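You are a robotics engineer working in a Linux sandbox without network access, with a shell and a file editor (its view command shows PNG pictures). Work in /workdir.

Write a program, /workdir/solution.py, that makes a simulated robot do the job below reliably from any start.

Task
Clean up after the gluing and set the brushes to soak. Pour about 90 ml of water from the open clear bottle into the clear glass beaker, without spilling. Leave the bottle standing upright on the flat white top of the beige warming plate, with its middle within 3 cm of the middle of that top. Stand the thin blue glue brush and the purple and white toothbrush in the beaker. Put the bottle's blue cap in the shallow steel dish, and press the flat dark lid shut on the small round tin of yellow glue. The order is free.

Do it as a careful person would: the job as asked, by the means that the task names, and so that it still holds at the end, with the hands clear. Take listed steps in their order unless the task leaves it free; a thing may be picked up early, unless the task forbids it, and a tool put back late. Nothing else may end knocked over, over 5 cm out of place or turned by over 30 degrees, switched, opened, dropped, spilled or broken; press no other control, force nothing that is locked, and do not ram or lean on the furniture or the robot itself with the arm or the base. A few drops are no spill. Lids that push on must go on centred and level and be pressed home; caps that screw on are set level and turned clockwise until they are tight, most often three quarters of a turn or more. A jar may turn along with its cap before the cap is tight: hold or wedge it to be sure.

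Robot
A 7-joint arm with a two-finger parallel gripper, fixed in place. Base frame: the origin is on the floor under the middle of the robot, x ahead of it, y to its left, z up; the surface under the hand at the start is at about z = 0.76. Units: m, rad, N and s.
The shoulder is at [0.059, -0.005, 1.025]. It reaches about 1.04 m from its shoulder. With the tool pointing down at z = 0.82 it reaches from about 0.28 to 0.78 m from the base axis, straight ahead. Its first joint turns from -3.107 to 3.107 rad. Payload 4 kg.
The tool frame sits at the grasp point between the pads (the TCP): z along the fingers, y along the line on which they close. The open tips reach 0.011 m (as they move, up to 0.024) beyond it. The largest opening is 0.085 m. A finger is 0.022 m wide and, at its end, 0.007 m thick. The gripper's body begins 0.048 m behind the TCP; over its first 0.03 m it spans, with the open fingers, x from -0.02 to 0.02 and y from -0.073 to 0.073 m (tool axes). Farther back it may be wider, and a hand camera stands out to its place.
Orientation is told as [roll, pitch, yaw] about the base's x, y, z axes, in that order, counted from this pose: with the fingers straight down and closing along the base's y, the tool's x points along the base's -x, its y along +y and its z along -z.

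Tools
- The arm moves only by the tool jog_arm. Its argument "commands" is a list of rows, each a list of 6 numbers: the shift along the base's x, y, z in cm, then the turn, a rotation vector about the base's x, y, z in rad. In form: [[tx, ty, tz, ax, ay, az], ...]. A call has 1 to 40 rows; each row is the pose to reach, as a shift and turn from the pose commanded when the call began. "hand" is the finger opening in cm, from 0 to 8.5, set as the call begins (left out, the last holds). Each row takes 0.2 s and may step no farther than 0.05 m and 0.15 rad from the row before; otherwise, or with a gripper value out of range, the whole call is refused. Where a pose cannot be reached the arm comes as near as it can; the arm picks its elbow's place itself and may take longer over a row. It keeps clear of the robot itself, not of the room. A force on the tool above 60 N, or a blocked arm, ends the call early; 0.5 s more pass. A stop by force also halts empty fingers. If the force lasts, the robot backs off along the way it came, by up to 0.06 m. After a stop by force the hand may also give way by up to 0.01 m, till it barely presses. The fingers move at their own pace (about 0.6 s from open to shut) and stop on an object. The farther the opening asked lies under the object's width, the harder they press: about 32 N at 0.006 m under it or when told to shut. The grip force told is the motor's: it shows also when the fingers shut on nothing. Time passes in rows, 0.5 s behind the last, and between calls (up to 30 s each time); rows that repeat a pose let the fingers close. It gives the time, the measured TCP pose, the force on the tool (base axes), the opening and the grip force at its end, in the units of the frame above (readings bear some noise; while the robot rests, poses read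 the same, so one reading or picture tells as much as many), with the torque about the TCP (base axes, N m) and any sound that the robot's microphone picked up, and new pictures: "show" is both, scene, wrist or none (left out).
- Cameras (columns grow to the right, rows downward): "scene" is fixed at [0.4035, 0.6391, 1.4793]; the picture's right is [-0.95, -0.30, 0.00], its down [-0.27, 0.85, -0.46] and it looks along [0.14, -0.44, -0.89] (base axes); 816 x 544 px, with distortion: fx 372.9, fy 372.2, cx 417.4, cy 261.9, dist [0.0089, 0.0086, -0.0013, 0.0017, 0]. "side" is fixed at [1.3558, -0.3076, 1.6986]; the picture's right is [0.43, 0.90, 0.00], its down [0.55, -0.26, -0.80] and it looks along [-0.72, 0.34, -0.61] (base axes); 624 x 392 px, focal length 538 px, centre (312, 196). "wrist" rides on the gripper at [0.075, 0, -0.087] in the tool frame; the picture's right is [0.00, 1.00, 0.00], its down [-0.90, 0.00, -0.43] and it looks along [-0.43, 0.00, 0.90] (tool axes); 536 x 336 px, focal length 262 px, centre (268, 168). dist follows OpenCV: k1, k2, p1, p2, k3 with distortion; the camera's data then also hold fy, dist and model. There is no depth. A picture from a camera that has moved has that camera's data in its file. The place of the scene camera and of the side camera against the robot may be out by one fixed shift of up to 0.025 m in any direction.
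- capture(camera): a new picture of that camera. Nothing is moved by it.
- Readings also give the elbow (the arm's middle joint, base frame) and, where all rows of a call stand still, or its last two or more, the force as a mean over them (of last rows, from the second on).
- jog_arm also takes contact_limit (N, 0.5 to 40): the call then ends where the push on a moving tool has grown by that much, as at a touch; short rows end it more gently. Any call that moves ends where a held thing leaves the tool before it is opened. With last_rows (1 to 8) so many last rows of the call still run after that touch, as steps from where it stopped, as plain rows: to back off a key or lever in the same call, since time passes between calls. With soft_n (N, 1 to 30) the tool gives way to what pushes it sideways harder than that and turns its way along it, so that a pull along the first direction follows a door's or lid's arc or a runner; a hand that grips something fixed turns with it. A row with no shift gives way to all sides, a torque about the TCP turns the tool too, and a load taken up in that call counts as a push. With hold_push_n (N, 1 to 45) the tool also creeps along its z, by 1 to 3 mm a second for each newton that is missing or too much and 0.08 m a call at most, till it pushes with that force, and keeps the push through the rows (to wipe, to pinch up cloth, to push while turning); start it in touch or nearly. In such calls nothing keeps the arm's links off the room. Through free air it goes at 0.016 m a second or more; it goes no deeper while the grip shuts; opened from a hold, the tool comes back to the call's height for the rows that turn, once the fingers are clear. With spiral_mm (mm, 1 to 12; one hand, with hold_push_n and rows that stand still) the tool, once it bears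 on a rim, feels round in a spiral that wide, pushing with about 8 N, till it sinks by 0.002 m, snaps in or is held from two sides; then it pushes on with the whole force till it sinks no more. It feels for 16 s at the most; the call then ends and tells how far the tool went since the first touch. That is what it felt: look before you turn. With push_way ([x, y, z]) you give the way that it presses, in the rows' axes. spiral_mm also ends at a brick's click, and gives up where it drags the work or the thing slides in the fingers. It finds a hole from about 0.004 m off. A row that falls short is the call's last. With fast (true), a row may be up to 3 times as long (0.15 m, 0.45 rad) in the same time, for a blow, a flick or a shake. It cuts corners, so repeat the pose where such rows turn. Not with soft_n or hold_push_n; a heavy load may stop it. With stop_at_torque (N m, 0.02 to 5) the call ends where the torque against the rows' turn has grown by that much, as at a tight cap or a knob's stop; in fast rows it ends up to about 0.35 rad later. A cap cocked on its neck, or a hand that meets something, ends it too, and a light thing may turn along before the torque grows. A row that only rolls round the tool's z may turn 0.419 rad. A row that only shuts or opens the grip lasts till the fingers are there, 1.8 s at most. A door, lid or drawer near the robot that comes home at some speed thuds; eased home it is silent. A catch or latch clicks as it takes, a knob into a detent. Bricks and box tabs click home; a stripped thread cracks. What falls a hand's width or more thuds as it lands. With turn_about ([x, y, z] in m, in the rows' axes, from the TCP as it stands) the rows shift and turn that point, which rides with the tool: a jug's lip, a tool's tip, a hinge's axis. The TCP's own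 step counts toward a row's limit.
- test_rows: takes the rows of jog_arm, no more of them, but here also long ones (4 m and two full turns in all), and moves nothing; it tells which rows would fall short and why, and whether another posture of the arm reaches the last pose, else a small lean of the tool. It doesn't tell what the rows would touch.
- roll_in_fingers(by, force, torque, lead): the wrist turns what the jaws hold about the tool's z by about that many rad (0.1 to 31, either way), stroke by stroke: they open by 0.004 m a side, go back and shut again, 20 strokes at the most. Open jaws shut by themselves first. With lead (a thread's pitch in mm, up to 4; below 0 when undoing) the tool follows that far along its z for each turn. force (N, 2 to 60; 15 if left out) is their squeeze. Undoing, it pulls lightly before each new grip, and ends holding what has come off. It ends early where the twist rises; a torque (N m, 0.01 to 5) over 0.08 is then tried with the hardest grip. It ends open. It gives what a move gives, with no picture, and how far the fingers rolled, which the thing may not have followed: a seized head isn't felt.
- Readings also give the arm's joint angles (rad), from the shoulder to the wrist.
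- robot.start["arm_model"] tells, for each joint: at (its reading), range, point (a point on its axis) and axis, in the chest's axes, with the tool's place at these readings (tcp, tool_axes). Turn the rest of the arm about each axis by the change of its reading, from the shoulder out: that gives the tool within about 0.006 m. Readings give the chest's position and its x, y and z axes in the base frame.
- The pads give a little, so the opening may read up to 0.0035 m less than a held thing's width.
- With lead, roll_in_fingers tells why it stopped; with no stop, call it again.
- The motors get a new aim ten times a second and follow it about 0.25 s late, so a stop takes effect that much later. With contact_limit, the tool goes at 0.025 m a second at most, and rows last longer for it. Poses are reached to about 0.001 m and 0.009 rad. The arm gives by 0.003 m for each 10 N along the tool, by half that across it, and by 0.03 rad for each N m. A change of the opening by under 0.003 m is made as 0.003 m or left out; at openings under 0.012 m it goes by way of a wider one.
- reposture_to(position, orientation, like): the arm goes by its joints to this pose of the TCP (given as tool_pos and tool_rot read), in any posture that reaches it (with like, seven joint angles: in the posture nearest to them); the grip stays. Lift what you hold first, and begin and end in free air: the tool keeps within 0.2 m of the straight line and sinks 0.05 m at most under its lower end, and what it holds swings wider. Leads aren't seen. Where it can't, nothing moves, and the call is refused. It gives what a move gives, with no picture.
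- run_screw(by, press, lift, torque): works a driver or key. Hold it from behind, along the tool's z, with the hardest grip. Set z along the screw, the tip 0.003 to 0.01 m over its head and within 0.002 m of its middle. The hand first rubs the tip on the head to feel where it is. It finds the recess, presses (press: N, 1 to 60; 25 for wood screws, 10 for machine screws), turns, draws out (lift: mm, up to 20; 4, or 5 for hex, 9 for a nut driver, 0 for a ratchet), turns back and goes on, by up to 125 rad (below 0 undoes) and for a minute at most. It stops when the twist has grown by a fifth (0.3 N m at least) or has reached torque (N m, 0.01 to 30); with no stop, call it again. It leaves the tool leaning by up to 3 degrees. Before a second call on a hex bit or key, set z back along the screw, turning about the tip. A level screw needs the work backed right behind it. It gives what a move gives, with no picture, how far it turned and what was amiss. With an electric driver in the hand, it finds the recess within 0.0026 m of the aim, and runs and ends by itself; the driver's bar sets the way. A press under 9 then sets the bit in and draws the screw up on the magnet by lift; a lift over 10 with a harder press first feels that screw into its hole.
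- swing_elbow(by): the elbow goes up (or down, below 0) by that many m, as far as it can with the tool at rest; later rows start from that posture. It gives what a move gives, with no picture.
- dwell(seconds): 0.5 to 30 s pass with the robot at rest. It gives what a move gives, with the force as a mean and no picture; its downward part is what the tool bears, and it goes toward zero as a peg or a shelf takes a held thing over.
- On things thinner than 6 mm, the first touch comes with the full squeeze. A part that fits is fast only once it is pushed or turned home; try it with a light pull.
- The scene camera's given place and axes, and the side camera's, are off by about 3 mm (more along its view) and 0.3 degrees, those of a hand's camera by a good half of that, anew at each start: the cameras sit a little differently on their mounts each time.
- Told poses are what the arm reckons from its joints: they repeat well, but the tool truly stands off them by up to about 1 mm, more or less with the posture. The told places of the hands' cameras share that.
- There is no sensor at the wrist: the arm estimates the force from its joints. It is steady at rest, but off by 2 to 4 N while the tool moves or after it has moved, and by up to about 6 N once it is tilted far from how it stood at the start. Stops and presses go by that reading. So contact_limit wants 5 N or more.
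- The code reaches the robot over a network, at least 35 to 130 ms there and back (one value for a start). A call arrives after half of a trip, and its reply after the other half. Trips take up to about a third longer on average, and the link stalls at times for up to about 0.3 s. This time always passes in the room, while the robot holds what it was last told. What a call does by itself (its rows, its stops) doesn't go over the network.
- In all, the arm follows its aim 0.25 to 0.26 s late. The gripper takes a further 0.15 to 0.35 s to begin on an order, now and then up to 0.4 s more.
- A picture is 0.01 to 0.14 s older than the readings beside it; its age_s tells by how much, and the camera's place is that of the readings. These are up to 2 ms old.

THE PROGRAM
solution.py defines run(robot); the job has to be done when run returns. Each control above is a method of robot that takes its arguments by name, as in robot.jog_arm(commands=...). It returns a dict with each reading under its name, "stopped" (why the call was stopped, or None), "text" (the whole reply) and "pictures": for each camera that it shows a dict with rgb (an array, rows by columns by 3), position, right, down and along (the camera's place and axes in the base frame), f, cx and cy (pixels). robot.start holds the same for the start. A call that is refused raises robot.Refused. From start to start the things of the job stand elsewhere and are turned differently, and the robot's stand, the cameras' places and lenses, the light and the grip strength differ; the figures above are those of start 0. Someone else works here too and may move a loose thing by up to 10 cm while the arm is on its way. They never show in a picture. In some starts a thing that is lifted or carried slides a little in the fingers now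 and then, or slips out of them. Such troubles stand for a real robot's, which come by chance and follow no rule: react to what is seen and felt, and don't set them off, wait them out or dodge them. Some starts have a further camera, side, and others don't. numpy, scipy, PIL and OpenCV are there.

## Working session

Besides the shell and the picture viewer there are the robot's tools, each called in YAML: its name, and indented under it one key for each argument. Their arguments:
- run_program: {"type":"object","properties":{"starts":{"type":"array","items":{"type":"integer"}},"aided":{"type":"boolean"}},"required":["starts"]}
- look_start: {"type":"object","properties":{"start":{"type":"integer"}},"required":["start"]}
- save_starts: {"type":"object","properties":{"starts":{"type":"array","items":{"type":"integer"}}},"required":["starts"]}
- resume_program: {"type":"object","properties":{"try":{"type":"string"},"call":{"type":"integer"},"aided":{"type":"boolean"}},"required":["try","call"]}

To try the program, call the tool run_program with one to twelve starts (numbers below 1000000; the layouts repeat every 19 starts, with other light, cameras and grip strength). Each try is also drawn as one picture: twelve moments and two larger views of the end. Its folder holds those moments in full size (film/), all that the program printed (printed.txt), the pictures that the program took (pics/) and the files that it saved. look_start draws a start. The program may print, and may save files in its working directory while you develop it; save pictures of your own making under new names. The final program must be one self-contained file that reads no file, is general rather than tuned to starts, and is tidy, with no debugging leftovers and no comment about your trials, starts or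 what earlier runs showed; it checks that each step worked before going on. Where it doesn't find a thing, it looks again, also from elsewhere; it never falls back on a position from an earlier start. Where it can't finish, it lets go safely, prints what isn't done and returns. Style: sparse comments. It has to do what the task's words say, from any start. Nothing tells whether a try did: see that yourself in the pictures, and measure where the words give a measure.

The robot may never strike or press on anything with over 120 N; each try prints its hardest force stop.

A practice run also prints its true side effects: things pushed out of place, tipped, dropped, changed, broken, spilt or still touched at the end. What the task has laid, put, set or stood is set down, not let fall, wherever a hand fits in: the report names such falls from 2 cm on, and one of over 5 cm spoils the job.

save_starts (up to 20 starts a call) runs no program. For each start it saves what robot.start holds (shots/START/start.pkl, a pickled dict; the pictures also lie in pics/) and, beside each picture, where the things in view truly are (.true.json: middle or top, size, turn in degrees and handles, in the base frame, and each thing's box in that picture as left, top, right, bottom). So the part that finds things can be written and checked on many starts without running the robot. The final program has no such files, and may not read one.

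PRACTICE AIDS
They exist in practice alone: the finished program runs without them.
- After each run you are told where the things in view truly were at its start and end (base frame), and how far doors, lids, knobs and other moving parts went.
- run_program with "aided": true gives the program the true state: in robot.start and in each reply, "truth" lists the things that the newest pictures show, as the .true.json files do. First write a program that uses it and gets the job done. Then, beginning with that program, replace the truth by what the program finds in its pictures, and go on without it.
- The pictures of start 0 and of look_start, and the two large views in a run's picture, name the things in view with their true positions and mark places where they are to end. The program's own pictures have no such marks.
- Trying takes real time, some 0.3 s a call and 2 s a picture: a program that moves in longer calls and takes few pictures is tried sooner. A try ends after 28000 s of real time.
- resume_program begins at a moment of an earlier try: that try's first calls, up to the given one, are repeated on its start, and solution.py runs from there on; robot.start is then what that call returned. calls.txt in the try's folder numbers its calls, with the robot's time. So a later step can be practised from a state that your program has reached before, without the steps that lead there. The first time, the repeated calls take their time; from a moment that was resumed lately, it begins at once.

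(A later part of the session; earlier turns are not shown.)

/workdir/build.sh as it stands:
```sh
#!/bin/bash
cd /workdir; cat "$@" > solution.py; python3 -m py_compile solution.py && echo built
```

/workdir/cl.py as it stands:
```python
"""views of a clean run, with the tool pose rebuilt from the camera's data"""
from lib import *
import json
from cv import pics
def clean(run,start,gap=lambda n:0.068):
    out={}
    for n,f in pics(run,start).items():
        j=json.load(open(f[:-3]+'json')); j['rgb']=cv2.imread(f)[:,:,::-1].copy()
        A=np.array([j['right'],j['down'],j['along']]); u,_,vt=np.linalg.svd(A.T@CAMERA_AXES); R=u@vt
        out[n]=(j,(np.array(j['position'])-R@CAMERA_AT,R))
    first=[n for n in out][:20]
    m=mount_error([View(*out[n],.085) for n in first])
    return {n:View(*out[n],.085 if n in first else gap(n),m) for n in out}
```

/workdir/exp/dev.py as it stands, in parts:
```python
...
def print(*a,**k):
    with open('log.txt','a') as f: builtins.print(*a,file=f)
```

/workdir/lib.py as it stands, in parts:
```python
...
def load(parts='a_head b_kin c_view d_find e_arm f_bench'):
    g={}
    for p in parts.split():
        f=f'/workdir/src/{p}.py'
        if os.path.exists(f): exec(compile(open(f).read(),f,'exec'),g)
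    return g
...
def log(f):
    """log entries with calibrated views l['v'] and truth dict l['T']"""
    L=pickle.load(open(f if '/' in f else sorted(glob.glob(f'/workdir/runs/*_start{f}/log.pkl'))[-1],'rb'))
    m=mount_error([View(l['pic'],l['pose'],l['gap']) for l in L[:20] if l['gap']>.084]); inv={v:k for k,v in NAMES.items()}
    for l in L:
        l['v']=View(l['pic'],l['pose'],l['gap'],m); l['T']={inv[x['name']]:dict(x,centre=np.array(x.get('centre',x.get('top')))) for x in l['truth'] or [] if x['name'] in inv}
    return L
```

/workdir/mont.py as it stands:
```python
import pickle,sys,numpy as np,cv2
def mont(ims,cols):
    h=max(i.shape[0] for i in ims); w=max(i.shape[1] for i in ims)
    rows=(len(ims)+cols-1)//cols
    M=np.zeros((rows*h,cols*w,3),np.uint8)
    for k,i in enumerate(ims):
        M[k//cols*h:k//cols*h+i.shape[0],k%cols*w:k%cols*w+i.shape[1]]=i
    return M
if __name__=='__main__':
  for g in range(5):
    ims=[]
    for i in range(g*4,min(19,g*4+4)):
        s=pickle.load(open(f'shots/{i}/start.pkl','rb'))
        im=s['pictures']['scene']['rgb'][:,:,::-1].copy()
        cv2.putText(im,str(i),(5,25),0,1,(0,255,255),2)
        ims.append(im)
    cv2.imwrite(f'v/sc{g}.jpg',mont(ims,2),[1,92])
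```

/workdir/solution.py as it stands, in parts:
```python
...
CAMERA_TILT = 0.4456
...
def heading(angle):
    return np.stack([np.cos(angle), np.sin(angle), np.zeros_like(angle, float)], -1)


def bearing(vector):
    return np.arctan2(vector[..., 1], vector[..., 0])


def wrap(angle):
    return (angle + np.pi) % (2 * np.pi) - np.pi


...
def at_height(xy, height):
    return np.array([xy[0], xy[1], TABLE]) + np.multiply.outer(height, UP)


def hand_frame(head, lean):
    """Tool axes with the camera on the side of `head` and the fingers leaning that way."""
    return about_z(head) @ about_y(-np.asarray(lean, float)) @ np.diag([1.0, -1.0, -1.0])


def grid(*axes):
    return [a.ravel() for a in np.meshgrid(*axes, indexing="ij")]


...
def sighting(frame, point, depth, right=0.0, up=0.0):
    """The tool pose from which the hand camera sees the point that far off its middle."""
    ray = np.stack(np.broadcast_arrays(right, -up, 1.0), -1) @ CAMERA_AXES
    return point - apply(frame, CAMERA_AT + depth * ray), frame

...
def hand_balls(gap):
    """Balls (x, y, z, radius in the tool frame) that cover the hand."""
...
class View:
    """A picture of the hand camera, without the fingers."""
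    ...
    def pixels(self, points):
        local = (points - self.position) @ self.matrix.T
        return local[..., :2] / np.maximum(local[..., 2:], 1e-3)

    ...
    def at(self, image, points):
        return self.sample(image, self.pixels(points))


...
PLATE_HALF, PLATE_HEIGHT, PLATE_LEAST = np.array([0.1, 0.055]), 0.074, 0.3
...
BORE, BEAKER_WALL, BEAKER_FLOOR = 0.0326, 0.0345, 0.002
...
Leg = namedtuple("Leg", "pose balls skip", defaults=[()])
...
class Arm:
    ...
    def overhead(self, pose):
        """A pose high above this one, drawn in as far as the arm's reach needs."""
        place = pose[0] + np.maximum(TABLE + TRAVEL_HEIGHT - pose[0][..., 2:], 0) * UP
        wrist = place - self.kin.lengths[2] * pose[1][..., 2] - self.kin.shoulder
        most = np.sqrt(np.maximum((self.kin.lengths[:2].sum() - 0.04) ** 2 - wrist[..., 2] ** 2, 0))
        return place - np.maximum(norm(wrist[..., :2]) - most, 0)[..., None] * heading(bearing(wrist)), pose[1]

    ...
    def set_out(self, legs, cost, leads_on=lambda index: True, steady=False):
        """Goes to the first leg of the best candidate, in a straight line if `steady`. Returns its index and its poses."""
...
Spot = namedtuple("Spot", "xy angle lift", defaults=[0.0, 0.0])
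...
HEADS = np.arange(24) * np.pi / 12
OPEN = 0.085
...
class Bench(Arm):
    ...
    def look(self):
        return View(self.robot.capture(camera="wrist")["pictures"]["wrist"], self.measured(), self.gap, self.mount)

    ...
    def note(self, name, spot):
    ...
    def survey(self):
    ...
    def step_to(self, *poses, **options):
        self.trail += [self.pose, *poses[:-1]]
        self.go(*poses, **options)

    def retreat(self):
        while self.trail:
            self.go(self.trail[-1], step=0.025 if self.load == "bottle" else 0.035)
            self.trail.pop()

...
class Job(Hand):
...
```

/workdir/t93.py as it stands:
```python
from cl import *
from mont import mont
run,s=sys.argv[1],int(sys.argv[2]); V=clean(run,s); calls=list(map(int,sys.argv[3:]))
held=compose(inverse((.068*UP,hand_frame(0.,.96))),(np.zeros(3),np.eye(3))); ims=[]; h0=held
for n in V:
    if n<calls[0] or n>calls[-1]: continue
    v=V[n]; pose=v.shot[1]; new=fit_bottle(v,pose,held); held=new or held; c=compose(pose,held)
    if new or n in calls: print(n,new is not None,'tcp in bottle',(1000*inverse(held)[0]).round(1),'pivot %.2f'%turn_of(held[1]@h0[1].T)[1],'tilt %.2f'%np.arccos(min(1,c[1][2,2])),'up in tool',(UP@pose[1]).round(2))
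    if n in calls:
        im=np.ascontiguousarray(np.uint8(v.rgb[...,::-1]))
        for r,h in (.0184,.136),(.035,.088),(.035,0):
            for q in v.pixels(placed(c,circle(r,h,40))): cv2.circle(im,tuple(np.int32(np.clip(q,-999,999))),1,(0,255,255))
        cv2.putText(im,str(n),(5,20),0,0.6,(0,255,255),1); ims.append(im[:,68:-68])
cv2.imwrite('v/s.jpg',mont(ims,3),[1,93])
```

```bash
cd /workdir && python3 t93.py 029 73000 51 54 62 78 81 136 142 150 166 169 172 178 181 188 280 283 286 292 2>&1 | cut -c1-150; python3 - <<'E'
import cv2
im=cv2.imread('/workdir/v/s.jpg'); print(im.shape)
E
```

```text
51 True tcp in bottle [ 0.4  0.3 72. ] pivot 0.05 tilt 0.05 up in tool [ 0.82  0.   -0.57]
54 True tcp in bottle [ 1.7  0.1 77.8] pivot 0.22 tilt 0.28 up in tool [ 0.44  0.   -0.9 ]
62 True tcp in bottle [ 4.7  0.2 82. ] pivot 0.26 tilt 0.04 up in tool [ 0.67  0.   -0.74]
78 True tcp in bottle [-0.7  0.3 68.2] pivot -0.01 tilt 0.01 up in tool [ 0.82  0.   -0.57]
81 True tcp in bottle [-0.7  0.3 68.2] pivot -0.01 tilt 0.51 up in tool [ 0.44 -0.   -0.9 ]
84 True tcp in bottle [-0.8  0.2 70.5] pivot 0.06 tilt 0.94 up in tool [-0.04  0.   -1.  ]
86 True tcp in bottle [-0.8  0.2 70.5] pivot 0.06 tilt 1.08 up in tool [-0.18  0.   -0.98]
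88 True tcp in bottle [-0.8  0.2 70.5] pivot 0.06 tilt 1.08 up in tool [-0.18  0.   -0.98]
90 True tcp in bottle [-0.8  0.2 70.5] pivot 0.06 tilt 1.14 up in tool [-0.24 -0.   -0.97]
92 True tcp in bottle [-0.8  0.2 70.5] pivot 0.06 tilt 1.14 up in tool [-0.24 -0.   -0.97]
94 True tcp in bottle [-0.8  0.2 70.5] pivot 0.06 tilt 1.18 up in tool [-0.27 -0.   -0.96]
96 True tcp in bottle [-0.8  0.2 70.5] pivot 0.06 tilt 1.18 up in tool [-0.27 -0.   -0.96]
98 True tcp in bottle [-0.8  0.2 70.5] pivot 0.06 tilt 1.22 up in tool [-0.32 -0.   -0.95]
100 True tcp in bottle [-0.8  0.2 70.5] pivot 0.06 tilt 1.22 up in tool [-0.32 -0.   -0.95]
102 True tcp in bottle [-0.8  0.2 70.5] pivot 0.06 tilt 1.26 up in tool [-0.35  0.   -0.94]
104 True tcp in bottle [-0.8  0.2 70.5] pivot 0.06 tilt 1.26 up in tool [-0.35  0.   -0.94]
106 True tcp in bottle [-0.8  0.2 70.5] pivot 0.06 tilt 1.28 up in tool [-0.37 -0.   -0.93]
108 True tcp in bottle [-0.8  0.2 70.5] pivot 0.06 tilt 1.28 up in tool [-0.37 -0.   -0.93]
110 True tcp in bottle [-0.8  0.2 70.5] pivot 0.06 tilt 1.31 up in tool [-0.39 -0.   -0.92]
112 True tcp in bottle [-0.8  0.2 70.5] pivot 0.06 tilt 1.31 up in tool [-0.39 -0.   -0.92]
114 True tcp in bottle [-0.8  0.2 70.5] pivot 0.06 tilt 1.34 up in tool [-0.42 -0.   -0.91]
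116 True tcp in bottle [-0.8  0.2 70.5] pivot 0.06 tilt 1.34 up in tool [-0.42 -0.   -0.91]
118 True tcp in bottle [-0.8  0.2 70.5] pivot 0.06 tilt 1.36 up in tool [-0.44 -0.   -0.9 ]
120 True tcp in bottle [-0.8  0.2 70.5] pivot 0.06 tilt 1.36 up in tool [-0.44 -0.   -0.9 ]
122 True tcp in bottle [-0.8  0.2 70.5] pivot 0.06 tilt 1.39 up in tool [-0.46  0.   -0.89]
124 True tcp in bottle [-0.8  0.2 70.5] pivot 0.06 tilt 1.39 up in tool [-0.46  0.   -0.89]
126 True tcp in bottle [-0.8  0.2 70.5] pivot 0.06 tilt 1.42 up in tool [-0.49  0.   -0.87]
128 True tcp in bottle [-0.8  0.2 70.5] pivot 0.06 tilt 1.42 up in tool [-0.49  0.   -0.87]
130 True tcp in bottle [-0.8  0.2 70.5] pivot 0.06 tilt 1.44 up in tool [-0.51  0.   -0.86]
132 True tcp in bottle [-0.8  0.2 70.5] pivot 0.06 tilt 1.44 up in tool [-0.51  0.   -0.86]
134 True tcp in bottle [-0.8  0.2 70.5] pivot 0.06 tilt 1.47 up in tool [-0.54 -0.   -0.84]
136 True tcp in bottle [-0.8  0.2 70.5] pivot 0.06 tilt 1.47 up in tool [-0.54 -0.   -0.84]
142 True tcp in bottle [-5.1  0.2 82.2] pivot 0.21 tilt 0.30 up in tool [ 0.44  0.01 -0.9 ]
150 True tcp in bottle [-5.1  0.2 82.2] pivot 0.21 tilt 0.00 up in tool [ 0.68  0.   -0.73]
166 True tcp in bottle [ 0.2  0.2 70. ] pivot 0.03 tilt 0.02 up in tool [ 0.82  0.   -0.58]
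169 True tcp in bottle [ 0.7  0.2 72.5] pivot 0.08 tilt 0.42 up in tool [ 0.44  0.   -0.9 ]
172 True tcp in bottle [ 0.7  0.2 72.5] pivot 0.08 tilt 1.50 up in tool [-0.58  0.   -0.82]
178 True tcp in bottle [ 0.7  0.2 72.5] pivot 0.08 tilt 0.42 up in tool [ 0.44  0.   -0.9 ]
181 True tcp in bottle [ 0.1  0.2 77.6] pivot 0.21 tilt 1.43 up in tool [-0.62 -0.   -0.78]
188 True tcp in bottle [ 1.8  0.1 80.2] pivot 0.22 tilt 0.01 up in tool [ 0.68  0.   -0.73]
204 True tcp in bottle [-1.   0.2 68. ] pivot -0.00 tilt 0.01 up in tool [ 0.82  0.   -0.57]
207 True tcp in bottle [-0.   0.2 72.9] pivot 0.05 tilt 0.05 up in tool [ 0.82  0.01 -0.57]
246 True tcp in bottle [-13.7  -0.  109.1] pivot 0.16 tilt 0.50 up in tool [ 0.3  -0.   -0.95]
280 False tcp in bottle [-13.7  -0.  109.1] pivot 0.16 tilt 0.16 up in tool [ 0.82  0.   -0.57]
283 False tcp in bottle [-13.7  -0.  109.1] pivot 0.16 tilt 0.34 up in tool [ 0.44  0.01 -0.9 ]
286 True tcp in bottle [-13.7  -0.  109.1] pivot 0.16 tilt 1.42 up in tool [-0.58  0.   -0.81]
292 False tcp in bottle [-13.7  -0.  109.1] pivot 0.16 tilt 0.34 up in tool [ 0.44  0.01 -0.9 ]
(2016, 1200, 3)
```

View /workdir/v/s.jpg

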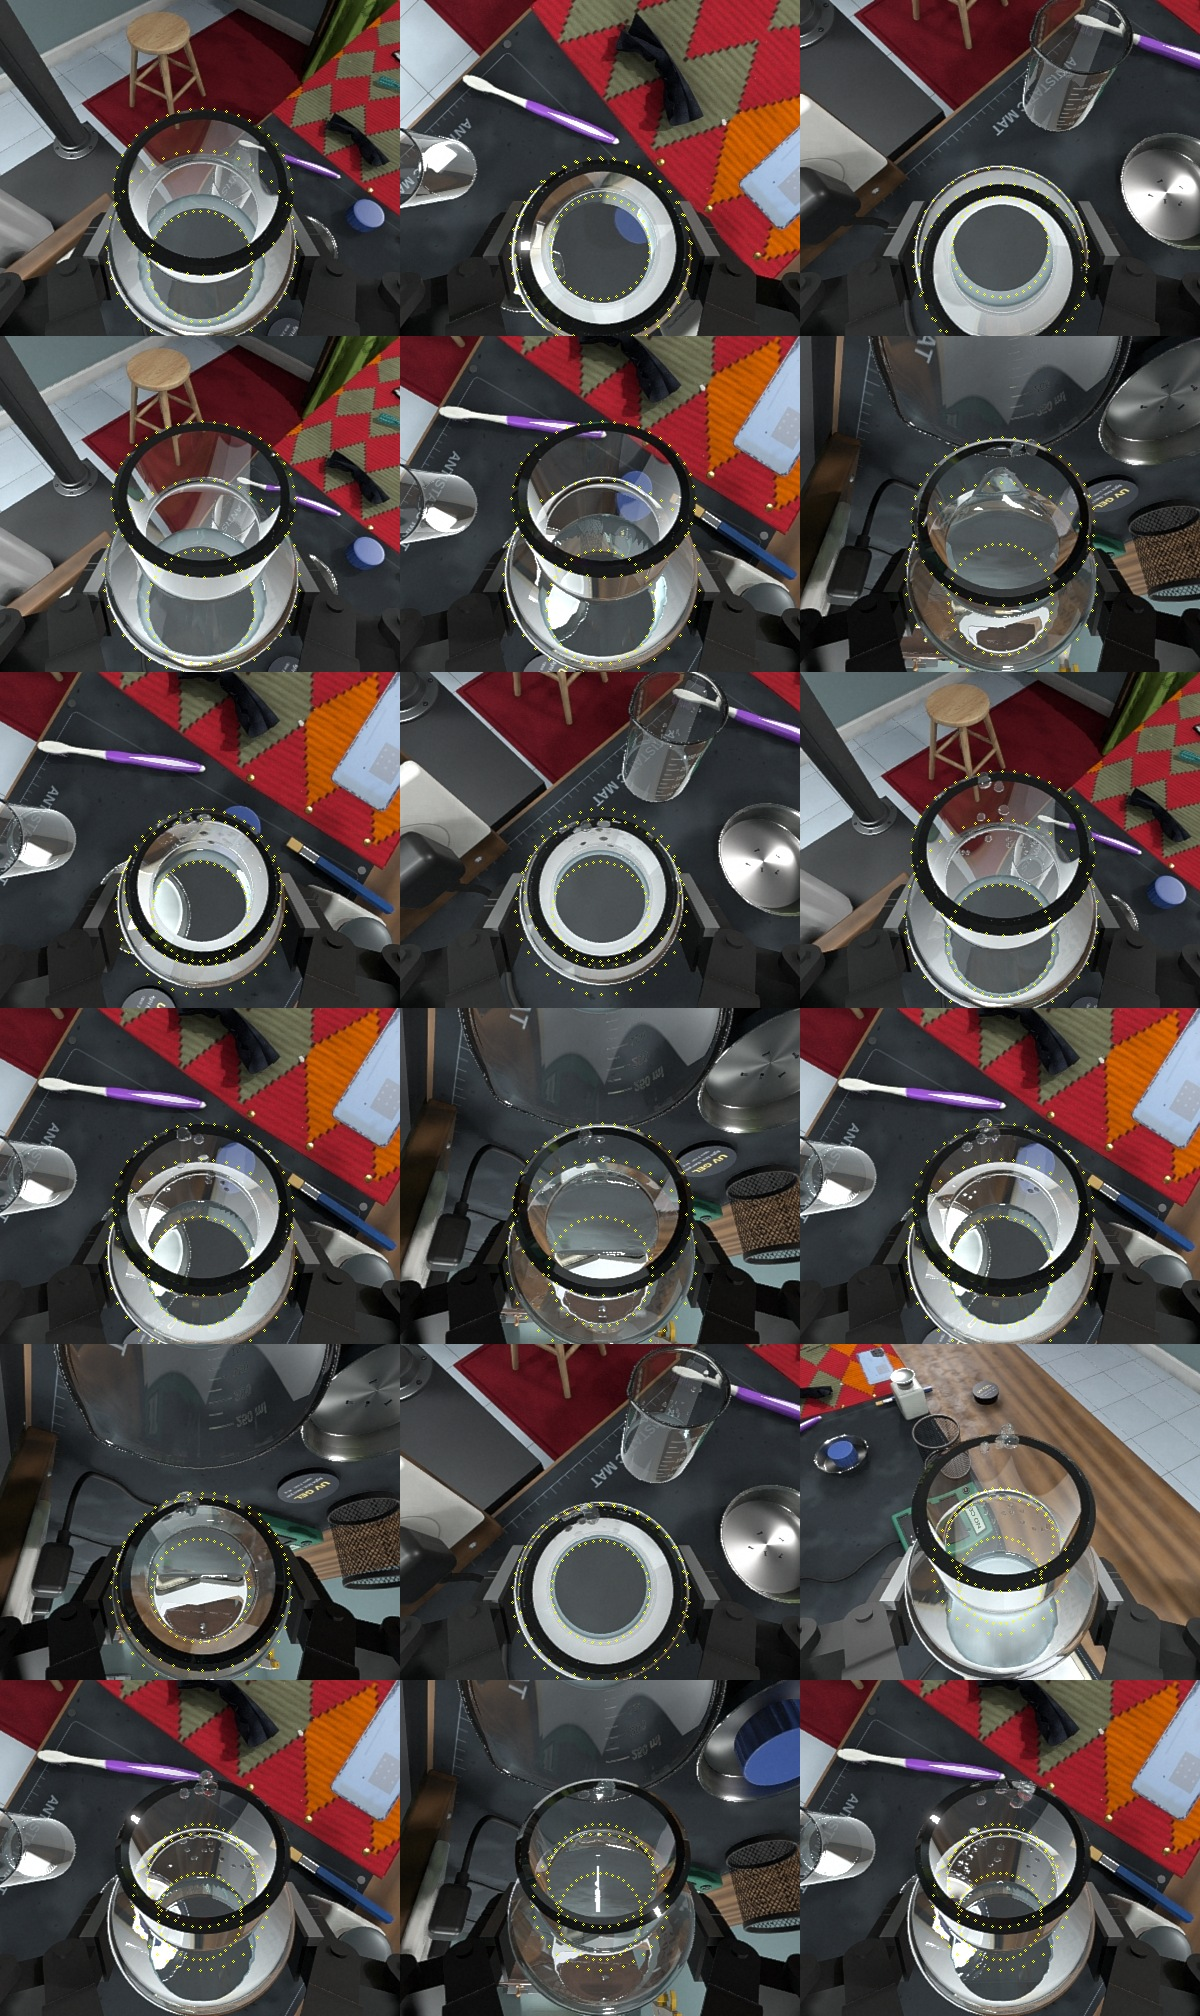

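```bash
cd /workdir && cat exp/r_close.py; cat b.sh; cat t63.py | head -40; cat t76.py | head -40; grep -n "^def gauge" -A40 src/d_find.py; sed -n 1,30p src/b_kin.py
```

```text
class Dev2(Job):
    def park_bottle(self):
        super().park_bottle()
        xy=self.spots['beaker'].xy
        head,dep,dist=grid(HEADS,[.3,.4,.5],[.19,.22])
        pose=sighting(hand_frame(head+np.pi,-(np.pi/2-dep-CAMERA_TILT)),at_height(xy,.03),dist[:,None])
        legs=[Leg(self.overhead(pose),hand_balls(OPEN)),Leg(pose,hand_balls(OPEN))]; cost=1.0*dep
        for k in range(2):
            try: i,(_,p)=self.set_out(legs,cost)
            except NoWay: return
            self.step_to(p); self.closeup(); self.retreat(); cost=cost+np.maximum(1.2-np.abs(wrap(head-head[i])),0)
    def closeup(self): self.look()
Job=Dev2
#!/bin/bash
cd /workdir; ./build.sh src/[a-z]_*.py exp/dev.py exp/e8.py "$@"
"""collect close-ups, gauge pairs and flow pairs of runs 017/020 -> pour.pkl"""
from lib import *
import re
out={}
for f in sorted(glob.glob(f'runs/{sys.argv[1]}_start*/log.pkl')):
    s=f.split('/')[1]
    try: L=log(f)
    except Exception as e: print(s,e); continue
    txt=open(f[:-3]+'txt').read()
    def pack(l): return dict(pic=dict(l['pic'],rgb=np.uint8(l['pic']['rgb'])),pose=l['pose'],gap=l['gap'],mount=(l['v'].position-l['pic']['position'])@l['pose'][1],held=l['held'],spots=l['spots'],T=l['T'].get('beaker',{}).get('centre'),TB=l['T'].get('bottle'),tag=l['tag'],t=l['t'])
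    g=[(int(i),float(v)) for i,v in re.findall(r'gauge (\d+) (\S+)',txt)]
    if not g: continue
    st=[(int(i),float(v)) for i,v in re.findall(r'stirring (\d+) (\S+)',txt)]
    b=max(i for i in range(g[0][0]) if L[i]['tag'].startswith('confirm') and L[i]['load']=='bottle')
    out[s]=dict(close=[pack(l) for l in L if 'closeup' in l['tag']],before=pack(L[b]),after=[(pack(L[i]),v) for i,v in g],flow=[(pack(L[i-1]),pack(L[i]),v) for i,v in st],txt=txt,first=[pack(l) for l in L if l['tag'].startswith('watch/pour_some')])
    print(s,len(out[s]['close']),g,len(st),flush=True)
pickle.dump(out,open(f'pour{sys.argv[1]}.pkl','wb'))
"""t76.py RUN: true ml from the close-ups against the gauge; strips of each round"""
from lib import *
from mont import mont
D=pickle.load(open(f'pour{sys.argv[1]}.pkl','rb'))
def vw(p): return View(p['pic'],p['pose'],p['gap'],p['mount'])
def unroll(v,xy,ml,side=0,half=1.0,n=100,r=BORE):
    a=bearing(at_height(xy,0.)-v.position)+side+np.linspace(-half,half,n)
    return v.at(v.rgb,at_height(xy,.002+ml*1e-6/(np.pi*BORE**2))[:,None]+r*heading(a))
ml=np.arange(118,64.9,-.5); ims=[]
for s,d in D.items():
    est=[]
    for c in d['close']:
        v=vw(c); xy=(c['T'] if c['T'] is not None else c['spots']['beaker'][0])[:2]
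        for side in 0,np.pi:
            g=np.log(unroll(v,xy,ml,side,1.1 if side==0 else .9,90).mean(-1)+10)
            e=np.median(np.abs(ndimage.gaussian_filter1d(g,2.5,0,order=1)),1) if side==0 else np.median(-ndimage.gaussian_filter1d(g,2.5,0,order=2),1)
            est.append(float(ml[6:-6][np.argmax(e[6:-6])]))
    b=vw(d['before']); print(s,'gauge',[g for _,g in d['after']],'now',[gauge(b,vw(a),a['spots']['beaker'][0],0) for a,_ in d['after']],'true %.1f'%np.median(est),est)
    row=[]; m=np.arange(125,24.9,-.5)
    for a,g in d['after'][-2:]:
        v=vw(a); xy=a['spots']['beaker'][0]; xy=beaker_middle([b,v],xy,bearing(at_height(xy,0.)-v.position)); u=[unroll(x,xy,m,0,1.0,70,BEAKER_WALL) for x in (b,v)]
        im=np.uint8(np.clip(np.hstack([u[1][...,::-1]*1.4,np.repeat(norm(u[1]-u[0])[...,None]*4,3,-1)]),0,255)).copy(); y=int((125-g)*2); im[y:y+1,65:78]=(0,0,255); row.append(im)
    im=np.hstack([np.uint8(np.clip(u[0][...,::-1]*1.4,0,255))]+row); im=np.pad(im,((0,5),(0,355-im.shape[1]),(0,0))); cv2.putText(im,s[9:],(3,14),0,.5,(0,255,255),1); ims.append(im)
cv2.imwrite('v/s.jpg',mont(ims,4),[1,93])
446:def gauge(before, after, xy, least):
447-    """The ml in the beaker, by how far up its far wall the picture has changed since it held `least`."""
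448-    amounts, way = np.arange(least, 180.0, 0.5), bearing(at_height(xy, 0.0) - after.position)
449-    levels = at_height(beaker_middle([before, after], xy, way), BEAKER_FLOOR + amounts * 1e-6 / (np.pi * BORE ** 2))
450-    points, old = levels[:, None] + BEAKER_WALL * heading(way + np.linspace(-0.9, 0.9, 61)), exposed_like(before, after)
451-    change = norm(ndimage.gaussian_filter(after.at(after.rgb, points) - before.at(old, points), (1, 1.5, 0), mode="nearest"))
452-    texture = before.at(cv2.GaussianBlur(norm(cv2.morphologyEx(old, cv2.MORPH_GRADIENT, np.ones((3, 3)))), (0, 0), 1.0), points)
453-    trust = 1 / (1 + (texture / 40) ** 2)
454-    wet = (trust * (ramp(change - 0.15 * texture, 4, 14) - 0.5)).sum(1) / (trust.sum(1) + 3)
455-    return float(amounts[np.argmax(np.cumsum(wet))])

# ---------------------------------------------------------------- arm model

class Kinematics:
    """Works on many postures at once."""

    def __init__(self, start):
        model, chest = start["arm_model"], np.array(start["chest position"])
        self.at, self.limits = np.array(model["at"]), np.array(model["range"])
        self.points, self.axes = np.array(model["point"]) + chest, unit(np.array(model["axis"], float))
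        self.tcp, self.frame = np.array(model["tcp"]) + chest, np.array(model["tool_axes"]).T
        self.skew = np.array([np.cross(np.eye(3), a) for a in self.axes])
        self.shoulder = np.r_[self.points[0, :2], self.points[1, 2]]
        self.lengths = norm(np.diff([self.shoulder, self.points[3], self.points[5], self.tcp], axis=0))

    def forward(self, q):
        sine, versine = np.sin(q - self.at)[..., None, None], 1 - np.cos(q - self.at)[..., None, None]
        turns = np.eye(3) + sine * self.skew + versine * (self.skew @ self.skew)
        frame, shift = np.broadcast_to(np.eye(3), (len(q), 3, 3)), np.zeros((len(q), 3))
        points, axes = np.empty((len(q), 7, 3)), np.empty((len(q), 7, 3))
        for j in range(7):
            points[:, j], axes[:, j] = frame @ self.points[j] + shift, frame @ self.axes[j]
            frame = frame @ turns[:, j]
            shift = points[:, j] - frame @ self.points[j]
        return frame @ self.tcp + shift, frame @ self.frame, points, axes

    def track(self, q, pose, rounds=3):
        """Least joint motion to the pose, as the arm's own controller makes it."""
        for n in range(rounds + 1):
            tcp, frame, points, axes = self.forward(q)
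```

```bash
cd /workdir && cat > exp/r_measure.py <<'E'
import pickle
def run(robot):
    start=robot.start
    print('arm_model' in start)
    job=Job(robot); job.survey()
    if job.plate is not None: job.note('bottle',Spot(job.plate,lift=PLATE_HEIGHT))
    xy=job.spots['beaker'].xy; out=[]
    head,dep,dist=grid(HEADS,[.3,.4,.5],[.19,.22])
    pose=sighting(hand_frame(head+np.pi,-(np.pi/2-dep-CAMERA_TILT)),at_height(xy,.03),dist[:,None])
    legs=[Leg(job.overhead(pose),hand_balls(OPEN)),Leg(pose,hand_balls(OPEN))]; cost=1.0*dep
    for k in range(3):
        try: i,(_,p)=job.set_out(legs,cost)
        except NoWay: break
        job.step_to(p); out.append((job.look().shot,job.mount,xy)); job.retreat(); cost=cost+np.maximum(1.2-np.abs(wrap(head-head[i])),0)
    pickle.dump(out,open('close.pkl','wb'))
E
./build.sh src/[a-z]_*.py exp/r_measure.py; cat t53.py
```

```text
built
from lib import *
from mont import mont
ims=[]
for s in sys.argv[1:]:
    L=log(s)
    for l in L:
        if 'closeup' not in l['tag']: continue
        v=l['v']; c=l['T']['beaker']['centre'][:2]
        p=v.pixels(at_height(c,.035)[None])[0]; k=4; w,h=70,55
        x0,y0=int(p[0])-w,int(p[1])-h
        im=cv2.warpAffine(l['pic']['rgb'][:,:,::-1],np.float32([[k,0,-k*x0+(k-1)/2],[0,k,-k*y0+(k-1)/2]]),(2*w*k,2*h*k),flags=cv2.INTER_CUBIC)
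        for ml,col in (80,(0,0,255)),(90,(0,255,0)),(100,(255,0,0)):
            z=BEAKER_FLOOR+ml*1e-6/(np.pi*BORE**2)
            b=bearing(at_height(c,0)-v.position)
            for a in (0,np.pi,0.8,np.pi+.8):
                pts=at_height(c,z)+BORE*heading(b+a+np.linspace(-.08,.08,3))
                q=(v.pixels(pts)-[x0,y0])*k+(k-1)/2
                cv2.polylines(im,[np.int32(q*8)],False,col,1,cv2.LINE_AA,3)
        cv2.putText(im,s,(5,20),0,.6,(0,255,255),1); ims.append(im)
        break
cv2.imwrite('v/s.jpg',mont(ims,3),[1,93])
```

resume_program:
  try: "029_start73000"
  call: 301

```text
start 73000: the program ran to its end; ended at 742 s after 92 calls; force stops 0; side effects: none; picture: runs/030_start73000/film.png
truly, at the start (base frame, m): rinse bottle middle [0.311, 0.159, 0.828], turned 124.0 degrees; lab beaker middle [0.248, 0.3, 0.807], turned 59.0 degrees; warming plate top [0.497, -0.13, 0.834], turned -90.0 degrees; glue brush middle [0.557, 0.433, 0.766], turned 175.0 degrees; toothbrush middle [0.28, 0.426, 0.765], turned -157.0 degrees; cap middle [0.43, 0.42, 0.773], turned -90.0 degrees; screw dish middle [0.385, 0.3, 0.774], turned -90.0 degrees; tin of ultraviolet glue middle [0.725, 0.34, 0.77], turned -3.0 degrees; cell charger plug middle [0.218, 0.1, 0.865], turned 90.0 degrees; alcohol dish middle [0.56, 0.38, 0.844], slid to -0.0 (shut 0.0, open 0.007); glue tin lid middle [0.45, 0.19, 0.764], turned -90.0 degrees; tool pot middle [0.555, 0.188, 0.809], turned -90.0 degrees; cell charger cord middle [0.303, 0.082, 0.775]; alcohol dispenser middle [0.56, 0.38, 0.797], turned -90.0 degrees; cell charger key middle [0.548, 0.103, 0.786], slid to -0.0 (shut 0.0, open 0.002); cell charger middle [0.497, 0.07, 0.774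], turned 90.0 degrees
truly, at the end (base frame, m): rinse bottle middle [0.499, -0.13, 0.902], turned 9.0 degrees; lab beaker middle [0.248, 0.3, 0.807], turned 59.0 degrees; warming plate top [0.497, -0.13, 0.834], turned -90.0 degrees; glue brush middle [0.557, 0.433, 0.766], turned 175.0 degrees; toothbrush middle [0.28, 0.426, 0.765], turned -157.0 degrees; cap middle [0.387, 0.301, 0.782], turned 150.0 degrees; screw dish middle [0.385, 0.3, 0.774], turned -90.0 degrees; tin of ultraviolet glue middle [0.73, 0.337, 0.77], turned -4.0 degrees; warming plate middle [0.497, -0.13, 0.797], turned 90.0 degrees; warming plate plug middle [0.218, -0.1, 0.865], turned 90.0 degrees; warming plate dial middle [0.57, -0.108, 0.791], turned to -90.0 degrees (shut -90.0, open 90.0); warming plate cord middle [0.308, -0.119, 0.774]; cell charger middle [0.497, 0.07, 0.774], turned 90.0 degrees; cell charger plug middle [0.218, 0.1, 0.865], turned 90.0 degrees; cell charger cord middle [0.303, 0.082, 0.775]; tool pot middle [0.555, 0.188, 0.809], turned -90.0 degrees
truly, parts that move: alcohol dish slides from 0 (shut) to 7 (open) mm: -0 at the start, -0 to -0 on the way, -0 at the end; cell charger key slides from 0 (shut) to 2 (open) mm: -0 at the start, -0 to -0 on the way, -0 at the end; warming plate dial turns from -90 (shut) to 90 (open) degrees: -90 at the start, -90 to -90 on the way, -90 at the end; ultraviolet box lid turns from 0 (shut) to 100 (open) degrees: -0 at the start, -0 to -0 on the way, -0 at the end; screen cleaner spray trigger turns from 0 (shut) to 20 (open) degrees: -0 at the start, -0 to -0 on the way, -0 at the end; warming plate key slides from 0 (shut) to 2 (open) mm: -0 at the start, -0 to -0 on the way, -0 at the end; ultraviolet lamp box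 key slides from 0 (shut) to 2 (open) mm: -0 at the start, -0 to -0 on the way, -0 at the end
True
```

```bash
cd /workdir && ./build.sh src/[a-z]_*.py && cmp solution.py bak/solution_029.py; cat > t99.py <<'E'
"""t99.py RUNDIR: close-ups with 80/90/100 ml marks, and the edge-based amount"""
from lib import *
from mont import mont
def unroll(v,xy,ml,side=0,half=1.0,n=100,r=BORE):
    a=bearing(at_height(xy,0.)-v.position)+side+np.linspace(-half,half,n)
    return v.at(v.rgb,at_height(xy,.002+ml*1e-6/(np.pi*BORE**2))[:,None]+r*heading(a))
ims=[]; mls=np.arange(135,54.9,-.5); est=[]
for shot,m,c in pickle.load(open(sys.argv[1]+'/close.pkl','rb')):
    v=View(*shot,m)
    for side in 0,np.pi:
        g=np.log(unroll(v,c,mls,side,1.1 if side==0 else .9,90).mean(-1)+10)
        e=np.median(np.abs(ndimage.gaussian_filter1d(g,2.5,0,order=1)),1) if side==0 else np.median(-ndimage.gaussian_filter1d(g,2.5,0,order=2),1)
        est.append(float(mls[6:-6][np.argmax(e[6:-6])]))
    p=v.pixels(at_height(c,.035)[None])[0]; k=4; w,h=65,60
    x0,y0=int(p[0])-w,int(p[1])-h
    im=cv2.warpAffine(np.uint8(v.rgb[:,:,::-1]),np.float32([[k,0,-k*x0+(k-1)/2],[0,k,-k*y0+(k-1)/2]]),(2*w*k,2*h*k),flags=cv2.INTER_CUBIC)
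    for ml,col in (80,(0,0,255)),(90,(0,255,0)),(100,(255,0,0)):
        z=BEAKER_FLOOR+ml*1e-6/(np.pi*BORE**2); b=bearing(at_height(c,0)-v.position)
        for a in (0,np.pi,0.8,np.pi+.8):
            q=(v.pixels(at_height(c,z)+BORE*heading(b+a+np.linspace(-.08,.08,3)))-[x0,y0])*k+(k-1)/2
            cv2.polylines(im,[np.int32(q*8)],False,col,1,cv2.LINE_AA,3)
    ims.append(im)
print(est,np.median(est)); cv2.imwrite('v/s.jpg',mont(ims,3),[1,93])
E
python3 t99.py runs/030_start73000
```

```text
built
[70.0, 124.0, 81.0, 88.0, 86.5, 98.0] 87.25
```

View /workdir/v/s.jpg

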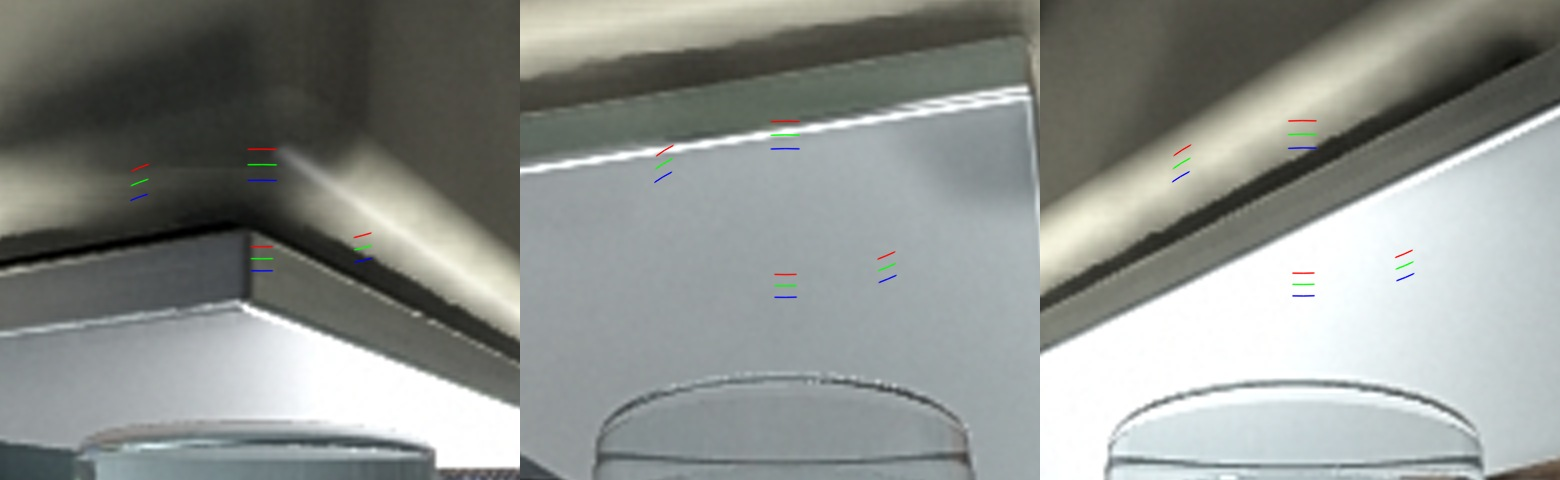

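```bash
cd /workdir && python3 - <<'E'
s=open('exp/r_measure.py').read()
s=s.replace("job=Job(robot); job.survey()\n","job=Job(robot); job.note('beaker',Spot(np.array(BEAKER))); job.note('bottle',Spot(np.array(PLATE),lift=PLATE_HEIGHT)); job.survey()\n").replace("    if job.plate is not None: job.note('bottle',Spot(job.plate,lift=PLATE_HEIGHT))\n","")
s=s.replace("import pickle\n","import pickle\nBEAKER,PLATE=(0.248,0.3),(0.499,-0.13)\n")
open('exp/r_measure.py','w').write(s)
E
./build.sh src/[a-z]_*.py exp/r_measure.py
```

```text
built
```

resume_program:
  try: "029_start73000"
  call: 301

```text
start 73000: the program ran to its end; ended at 731 s after 92 calls; force stops 0; side effects: none; picture: runs/031_start73000/film.png
truly, at the start (base frame, m): rinse bottle middle [0.311, 0.159, 0.828], turned 124.0 degrees; lab beaker middle [0.248, 0.3, 0.807], turned 59.0 degrees; warming plate top [0.497, -0.13, 0.834], turned -90.0 degrees; glue brush middle [0.557, 0.433, 0.766], turned 175.0 degrees; toothbrush middle [0.28, 0.426, 0.765], turned -157.0 degrees; cap middle [0.43, 0.42, 0.773], turned -90.0 degrees; screw dish middle [0.385, 0.3, 0.774], turned -90.0 degrees; tin of ultraviolet glue middle [0.725, 0.34, 0.77], turned -3.0 degrees; cell charger plug middle [0.218, 0.1, 0.865], turned 90.0 degrees; alcohol dish middle [0.56, 0.38, 0.844], slid to -0.0 (shut 0.0, open 0.007); glue tin lid middle [0.45, 0.19, 0.764], turned -90.0 degrees; tool pot middle [0.555, 0.188, 0.809], turned -90.0 degrees; cell charger cord middle [0.303, 0.082, 0.775]; alcohol dispenser middle [0.56, 0.38, 0.797], turned -90.0 degrees; cell charger key middle [0.548, 0.103, 0.786], slid to -0.0 (shut 0.0, open 0.002); cell charger middle [0.497, 0.07, 0.774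], turned 90.0 degrees
truly, at the end (base frame, m): rinse bottle middle [0.499, -0.13, 0.902], turned 9.0 degrees; lab beaker middle [0.248, 0.3, 0.807], turned 59.0 degrees; warming plate top [0.497, -0.13, 0.834], turned -90.0 degrees; glue brush middle [0.557, 0.433, 0.766], turned 175.0 degrees; toothbrush middle [0.28, 0.426, 0.765], turned -157.0 degrees; cap middle [0.387, 0.301, 0.782], turned 150.0 degrees; screw dish middle [0.385, 0.3, 0.774], turned -90.0 degrees; tin of ultraviolet glue middle [0.73, 0.337, 0.77], turned -4.0 degrees; cell charger plug middle [0.218, 0.1, 0.865], turned 90.0 degrees; alcohol dish middle [0.56, 0.38, 0.844], slid to -0.0 (shut 0.0, open 0.007); cell charger cord middle [0.303, 0.082, 0.775]; alcohol dispenser middle [0.56, 0.38, 0.797], turned -90.0 degrees; black wiping cloth middle [0.345, 0.552, 0.772], its own corners [[0.283, 0.58, 0.764], [0.294, 0.529, 0.782], [0.388, 0.519, 0.791], [0.41, 0.543, 0.76]], 36% lying open; tool pot middle [0.555, 0.188, 0.809], turned -90.0 degrees; white glue crumb middle [0.435, 0.564, 0.761], turned -90.0 degrees; cell charger middle [0.497, 0.07, 0.774], turned 90.0 degrees
truly, parts that move: alcohol dish slides from 0 (shut) to 7 (open) mm: -0 at the start, -0 to -0 on the way, -0 at the end; cell charger key slides from 0 (shut) to 2 (open) mm: -0 at the start, -0 to -0 on the way, -0 at the end; warming plate dial turns from -90 (shut) to 90 (open) degrees: -90 at the start, -90 to -90 on the way, -90 at the end; ultraviolet box lid turns from 0 (shut) to 100 (open) degrees: -0 at the start, -0 to -0 on the way, -0 at the end; screen cleaner spray trigger turns from 0 (shut) to 20 (open) degrees: -0 at the start, -0 to -0 on the way, -0 at the end; warming plate key slides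 from 0 (shut) to 2 (open) mm: -0 at the start, -0 to -0 on the way, -0 at the end; ultraviolet lamp box key slides from 0 (shut) to 2 (open) mm: -0 at the start, -0 to -0 on the way, -0 at the end
True
```

```bash
cd /workdir && ./build.sh src/[a-z]_*.py && python3 t99.py runs/031_start73000
```

```text
built
[95.5, 97.0, 101.5, 101.0, 91.5, 93.5] 96.25
```

View /workdir/v/s.jpg

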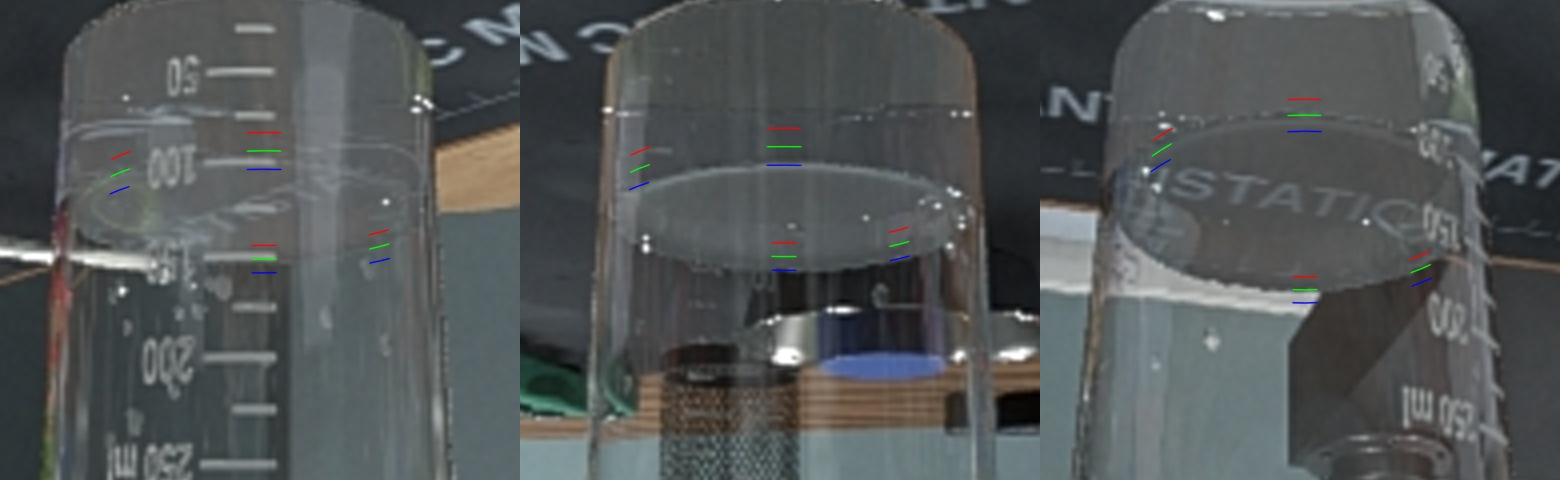

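```bash
cd /workdir; cat t62.py; echo ------; cat t56.py | head -50; ls scans | head -100 | tr '\n' ' '; ls *.py | tr '\n' ' '
```

```text
exec(open('t52.py').read().split("if __name__")[0])
old=Dry.carry_low
def cl(s,legs,cost):
    if Dry.high: return s.retreat()
    r=old(s,legs,cost); s.rep.append('HIGH' if r is None else f'low{s.info[1]}'); return r
Dry.carry_low=cl
seed,count=int(sys.argv[1]),int(sys.argv[2])
names=['tin','lid','cap','dish','tin']
for n in range(seed,seed+count):
    rng=np.random.default_rng(n); f=ROOMS[rng.integers(len(ROOMS))]
    Dry.high=False; Dry.rep=[]; a=trial(f,names[n%5],n); Dry.high=True; b=trial(f,names[n%5],n)
    print(a,Dry.rep,'| before',b.split()[-1],flush=True)
------
"""true score against the best false one, for each thing in each survey"""
from lib import *
import json
def layout(n):
    T={}
    for f in glob.glob(f'shots/{n}/pics/*.true.json'):
        d=json.load(open(f))
        for x in (d if isinstance(d,list) else d.get('things',d)): T[x['name']]=x
    pl=np.array(T['warming plate'].get('centre',T['warming plate'].get('top'))[:2]); S={'pot':pl+[.058,.318],'dispenser':pl+[.063,.51],'lid':pl+[-.047,.32],'plate':pl}
    S.update({k:np.array(T[v]['centre'][:2]) for k,v in NAMES.items() if v in T and k!='plate'})
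    return S
def views(s):
    S,m=pickle.load(open(f'scans/{s}.pkl','rb')); return [View(*x,m) for x in S]
ALL=sorted(int(f[6:-4]) for f in glob.glob('scans/*.pkl'))
if __name__=='__main__':
  cv2.setNumThreads(1)
  for s in ALL[int(sys.argv[1])::2]:
    V=views(s); T=layout(s%19); out={}
    for k in sys.argv[2].split(','):
        if k not in T: continue
        if k in STICK:
            P=Patch(*BENCH,.003); kind=STICK[k]; share=colour_map(V,P,kind.colour,.008)
            inner=np.array([kind.handle,kind.width])/2; a=cv2.morphologyEx(share,cv2.MORPH_CLOSE,cv2.getStructuringElement(cv2.MORPH_ELLIPSE,(3,3)))
            sc=np.max([spread(a,c)-spread(share,f) for c,f in (bar_kernel(P.cell,t,inner,inner+[.01,.006]) for t in np.arange(0,np.pi,.09))],0); r=.11
        else: P=Patch(*BENCH,.0015); sc=round_score(V,P,ROUND[k]); r=.03
        near=norm(P.places()-T[k])<r; xy,f=P.peak(sc*~near); out[k]=(round(float((sc*near).max()),2),round(f,2),(xy-T['plate']).round(2).tolist())
    print(s,s%19,out,flush=True)
114.pkl 115.pkl 116.pkl 117.pkl 118.pkl 119.pkl 120.pkl 121.pkl 123.pkl 126.pkl 127.pkl 128.pkl 129.pkl 130.pkl 131.pkl 132.pkl 134.pkl 138.pkl 50000.pkl 50001.pkl 50002.pkl 50003.pkl 50004.pkl 50005.pkl 50006.pkl 50007.pkl 50008.pkl 50009.pkl 50010.pkl 50011.pkl 60000.pkl 60001.pkl 60002.pkl 60003.pkl 60004.pkl 60005.pkl 60006.pkl 60007.pkl 60008.pkl 60009.pkl 60010.pkl 60011.pkl 61000.pkl 61001.pkl 61002.pkl 61003.pkl 61004.pkl 61005.pkl 61006.pkl 61007.pkl 61008.pkl 61009.pkl 62000.pkl 62001.pkl 62002.pkl 62003.pkl 62004.pkl 62005.pkl 62006.pkl 62007.pkl 62008.pkl 62009.pkl 63000.pkl 63001.pkl 63002.pkl 63003.pkl 63004.pkl 63005.pkl 63006.pkl 63007.pkl 63008.pkl 63009.pkl 63010.pkl 63011.pkl 63012.pkl 63013.pkl 63014.pkl 63015.pkl 63016.pkl 70000.pkl 70001.pkl 70002.pkl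 70003.pkl 70004.pkl 70005.pkl 70006.pkl 70007.pkl 70008.pkl 70009.pkl 70010.pkl 70011.pkl cl.py cv.py dry.py ed.py fake.py gl.py lib.py mkrooms.py mont.py pl.py pv.py scans.py scans2.py show.py sm.py solution.py t1.py t10.py t11.py t12.py t13.py t14.py t15.py t16.py t17.py t18.py t19.py t2.py t20.py t21.py t22.py t23.py t24.py t25.py t26.py t27.py t28.py t29.py t3.py t30.py t31.py t32.py t4.py t40.py t41.py t42.py t43.py t44.py t45.py t46.py t47.py t48.py t49.py t5.py t50.py t51.py t52.py t53.py t54.py t55.py t56.py t57.py t58.py t59.py t6.py t60.py t61.py t62.py t63.py t64.py t65.py t66.py t67.py t68.py t69.py t7.py t70.py t71.py t72.py t73.py t74.py t75.py t76.py t77.py t8.py t80.py t81.py t82.py t83.py t84.py t85.py t86.py t87.py t88.py t89.py t9.py t90.py t91.py t92.py t93.py t94.py t95.py t96.py t97.py t98.py t99.py unused.py zoom.py 
```

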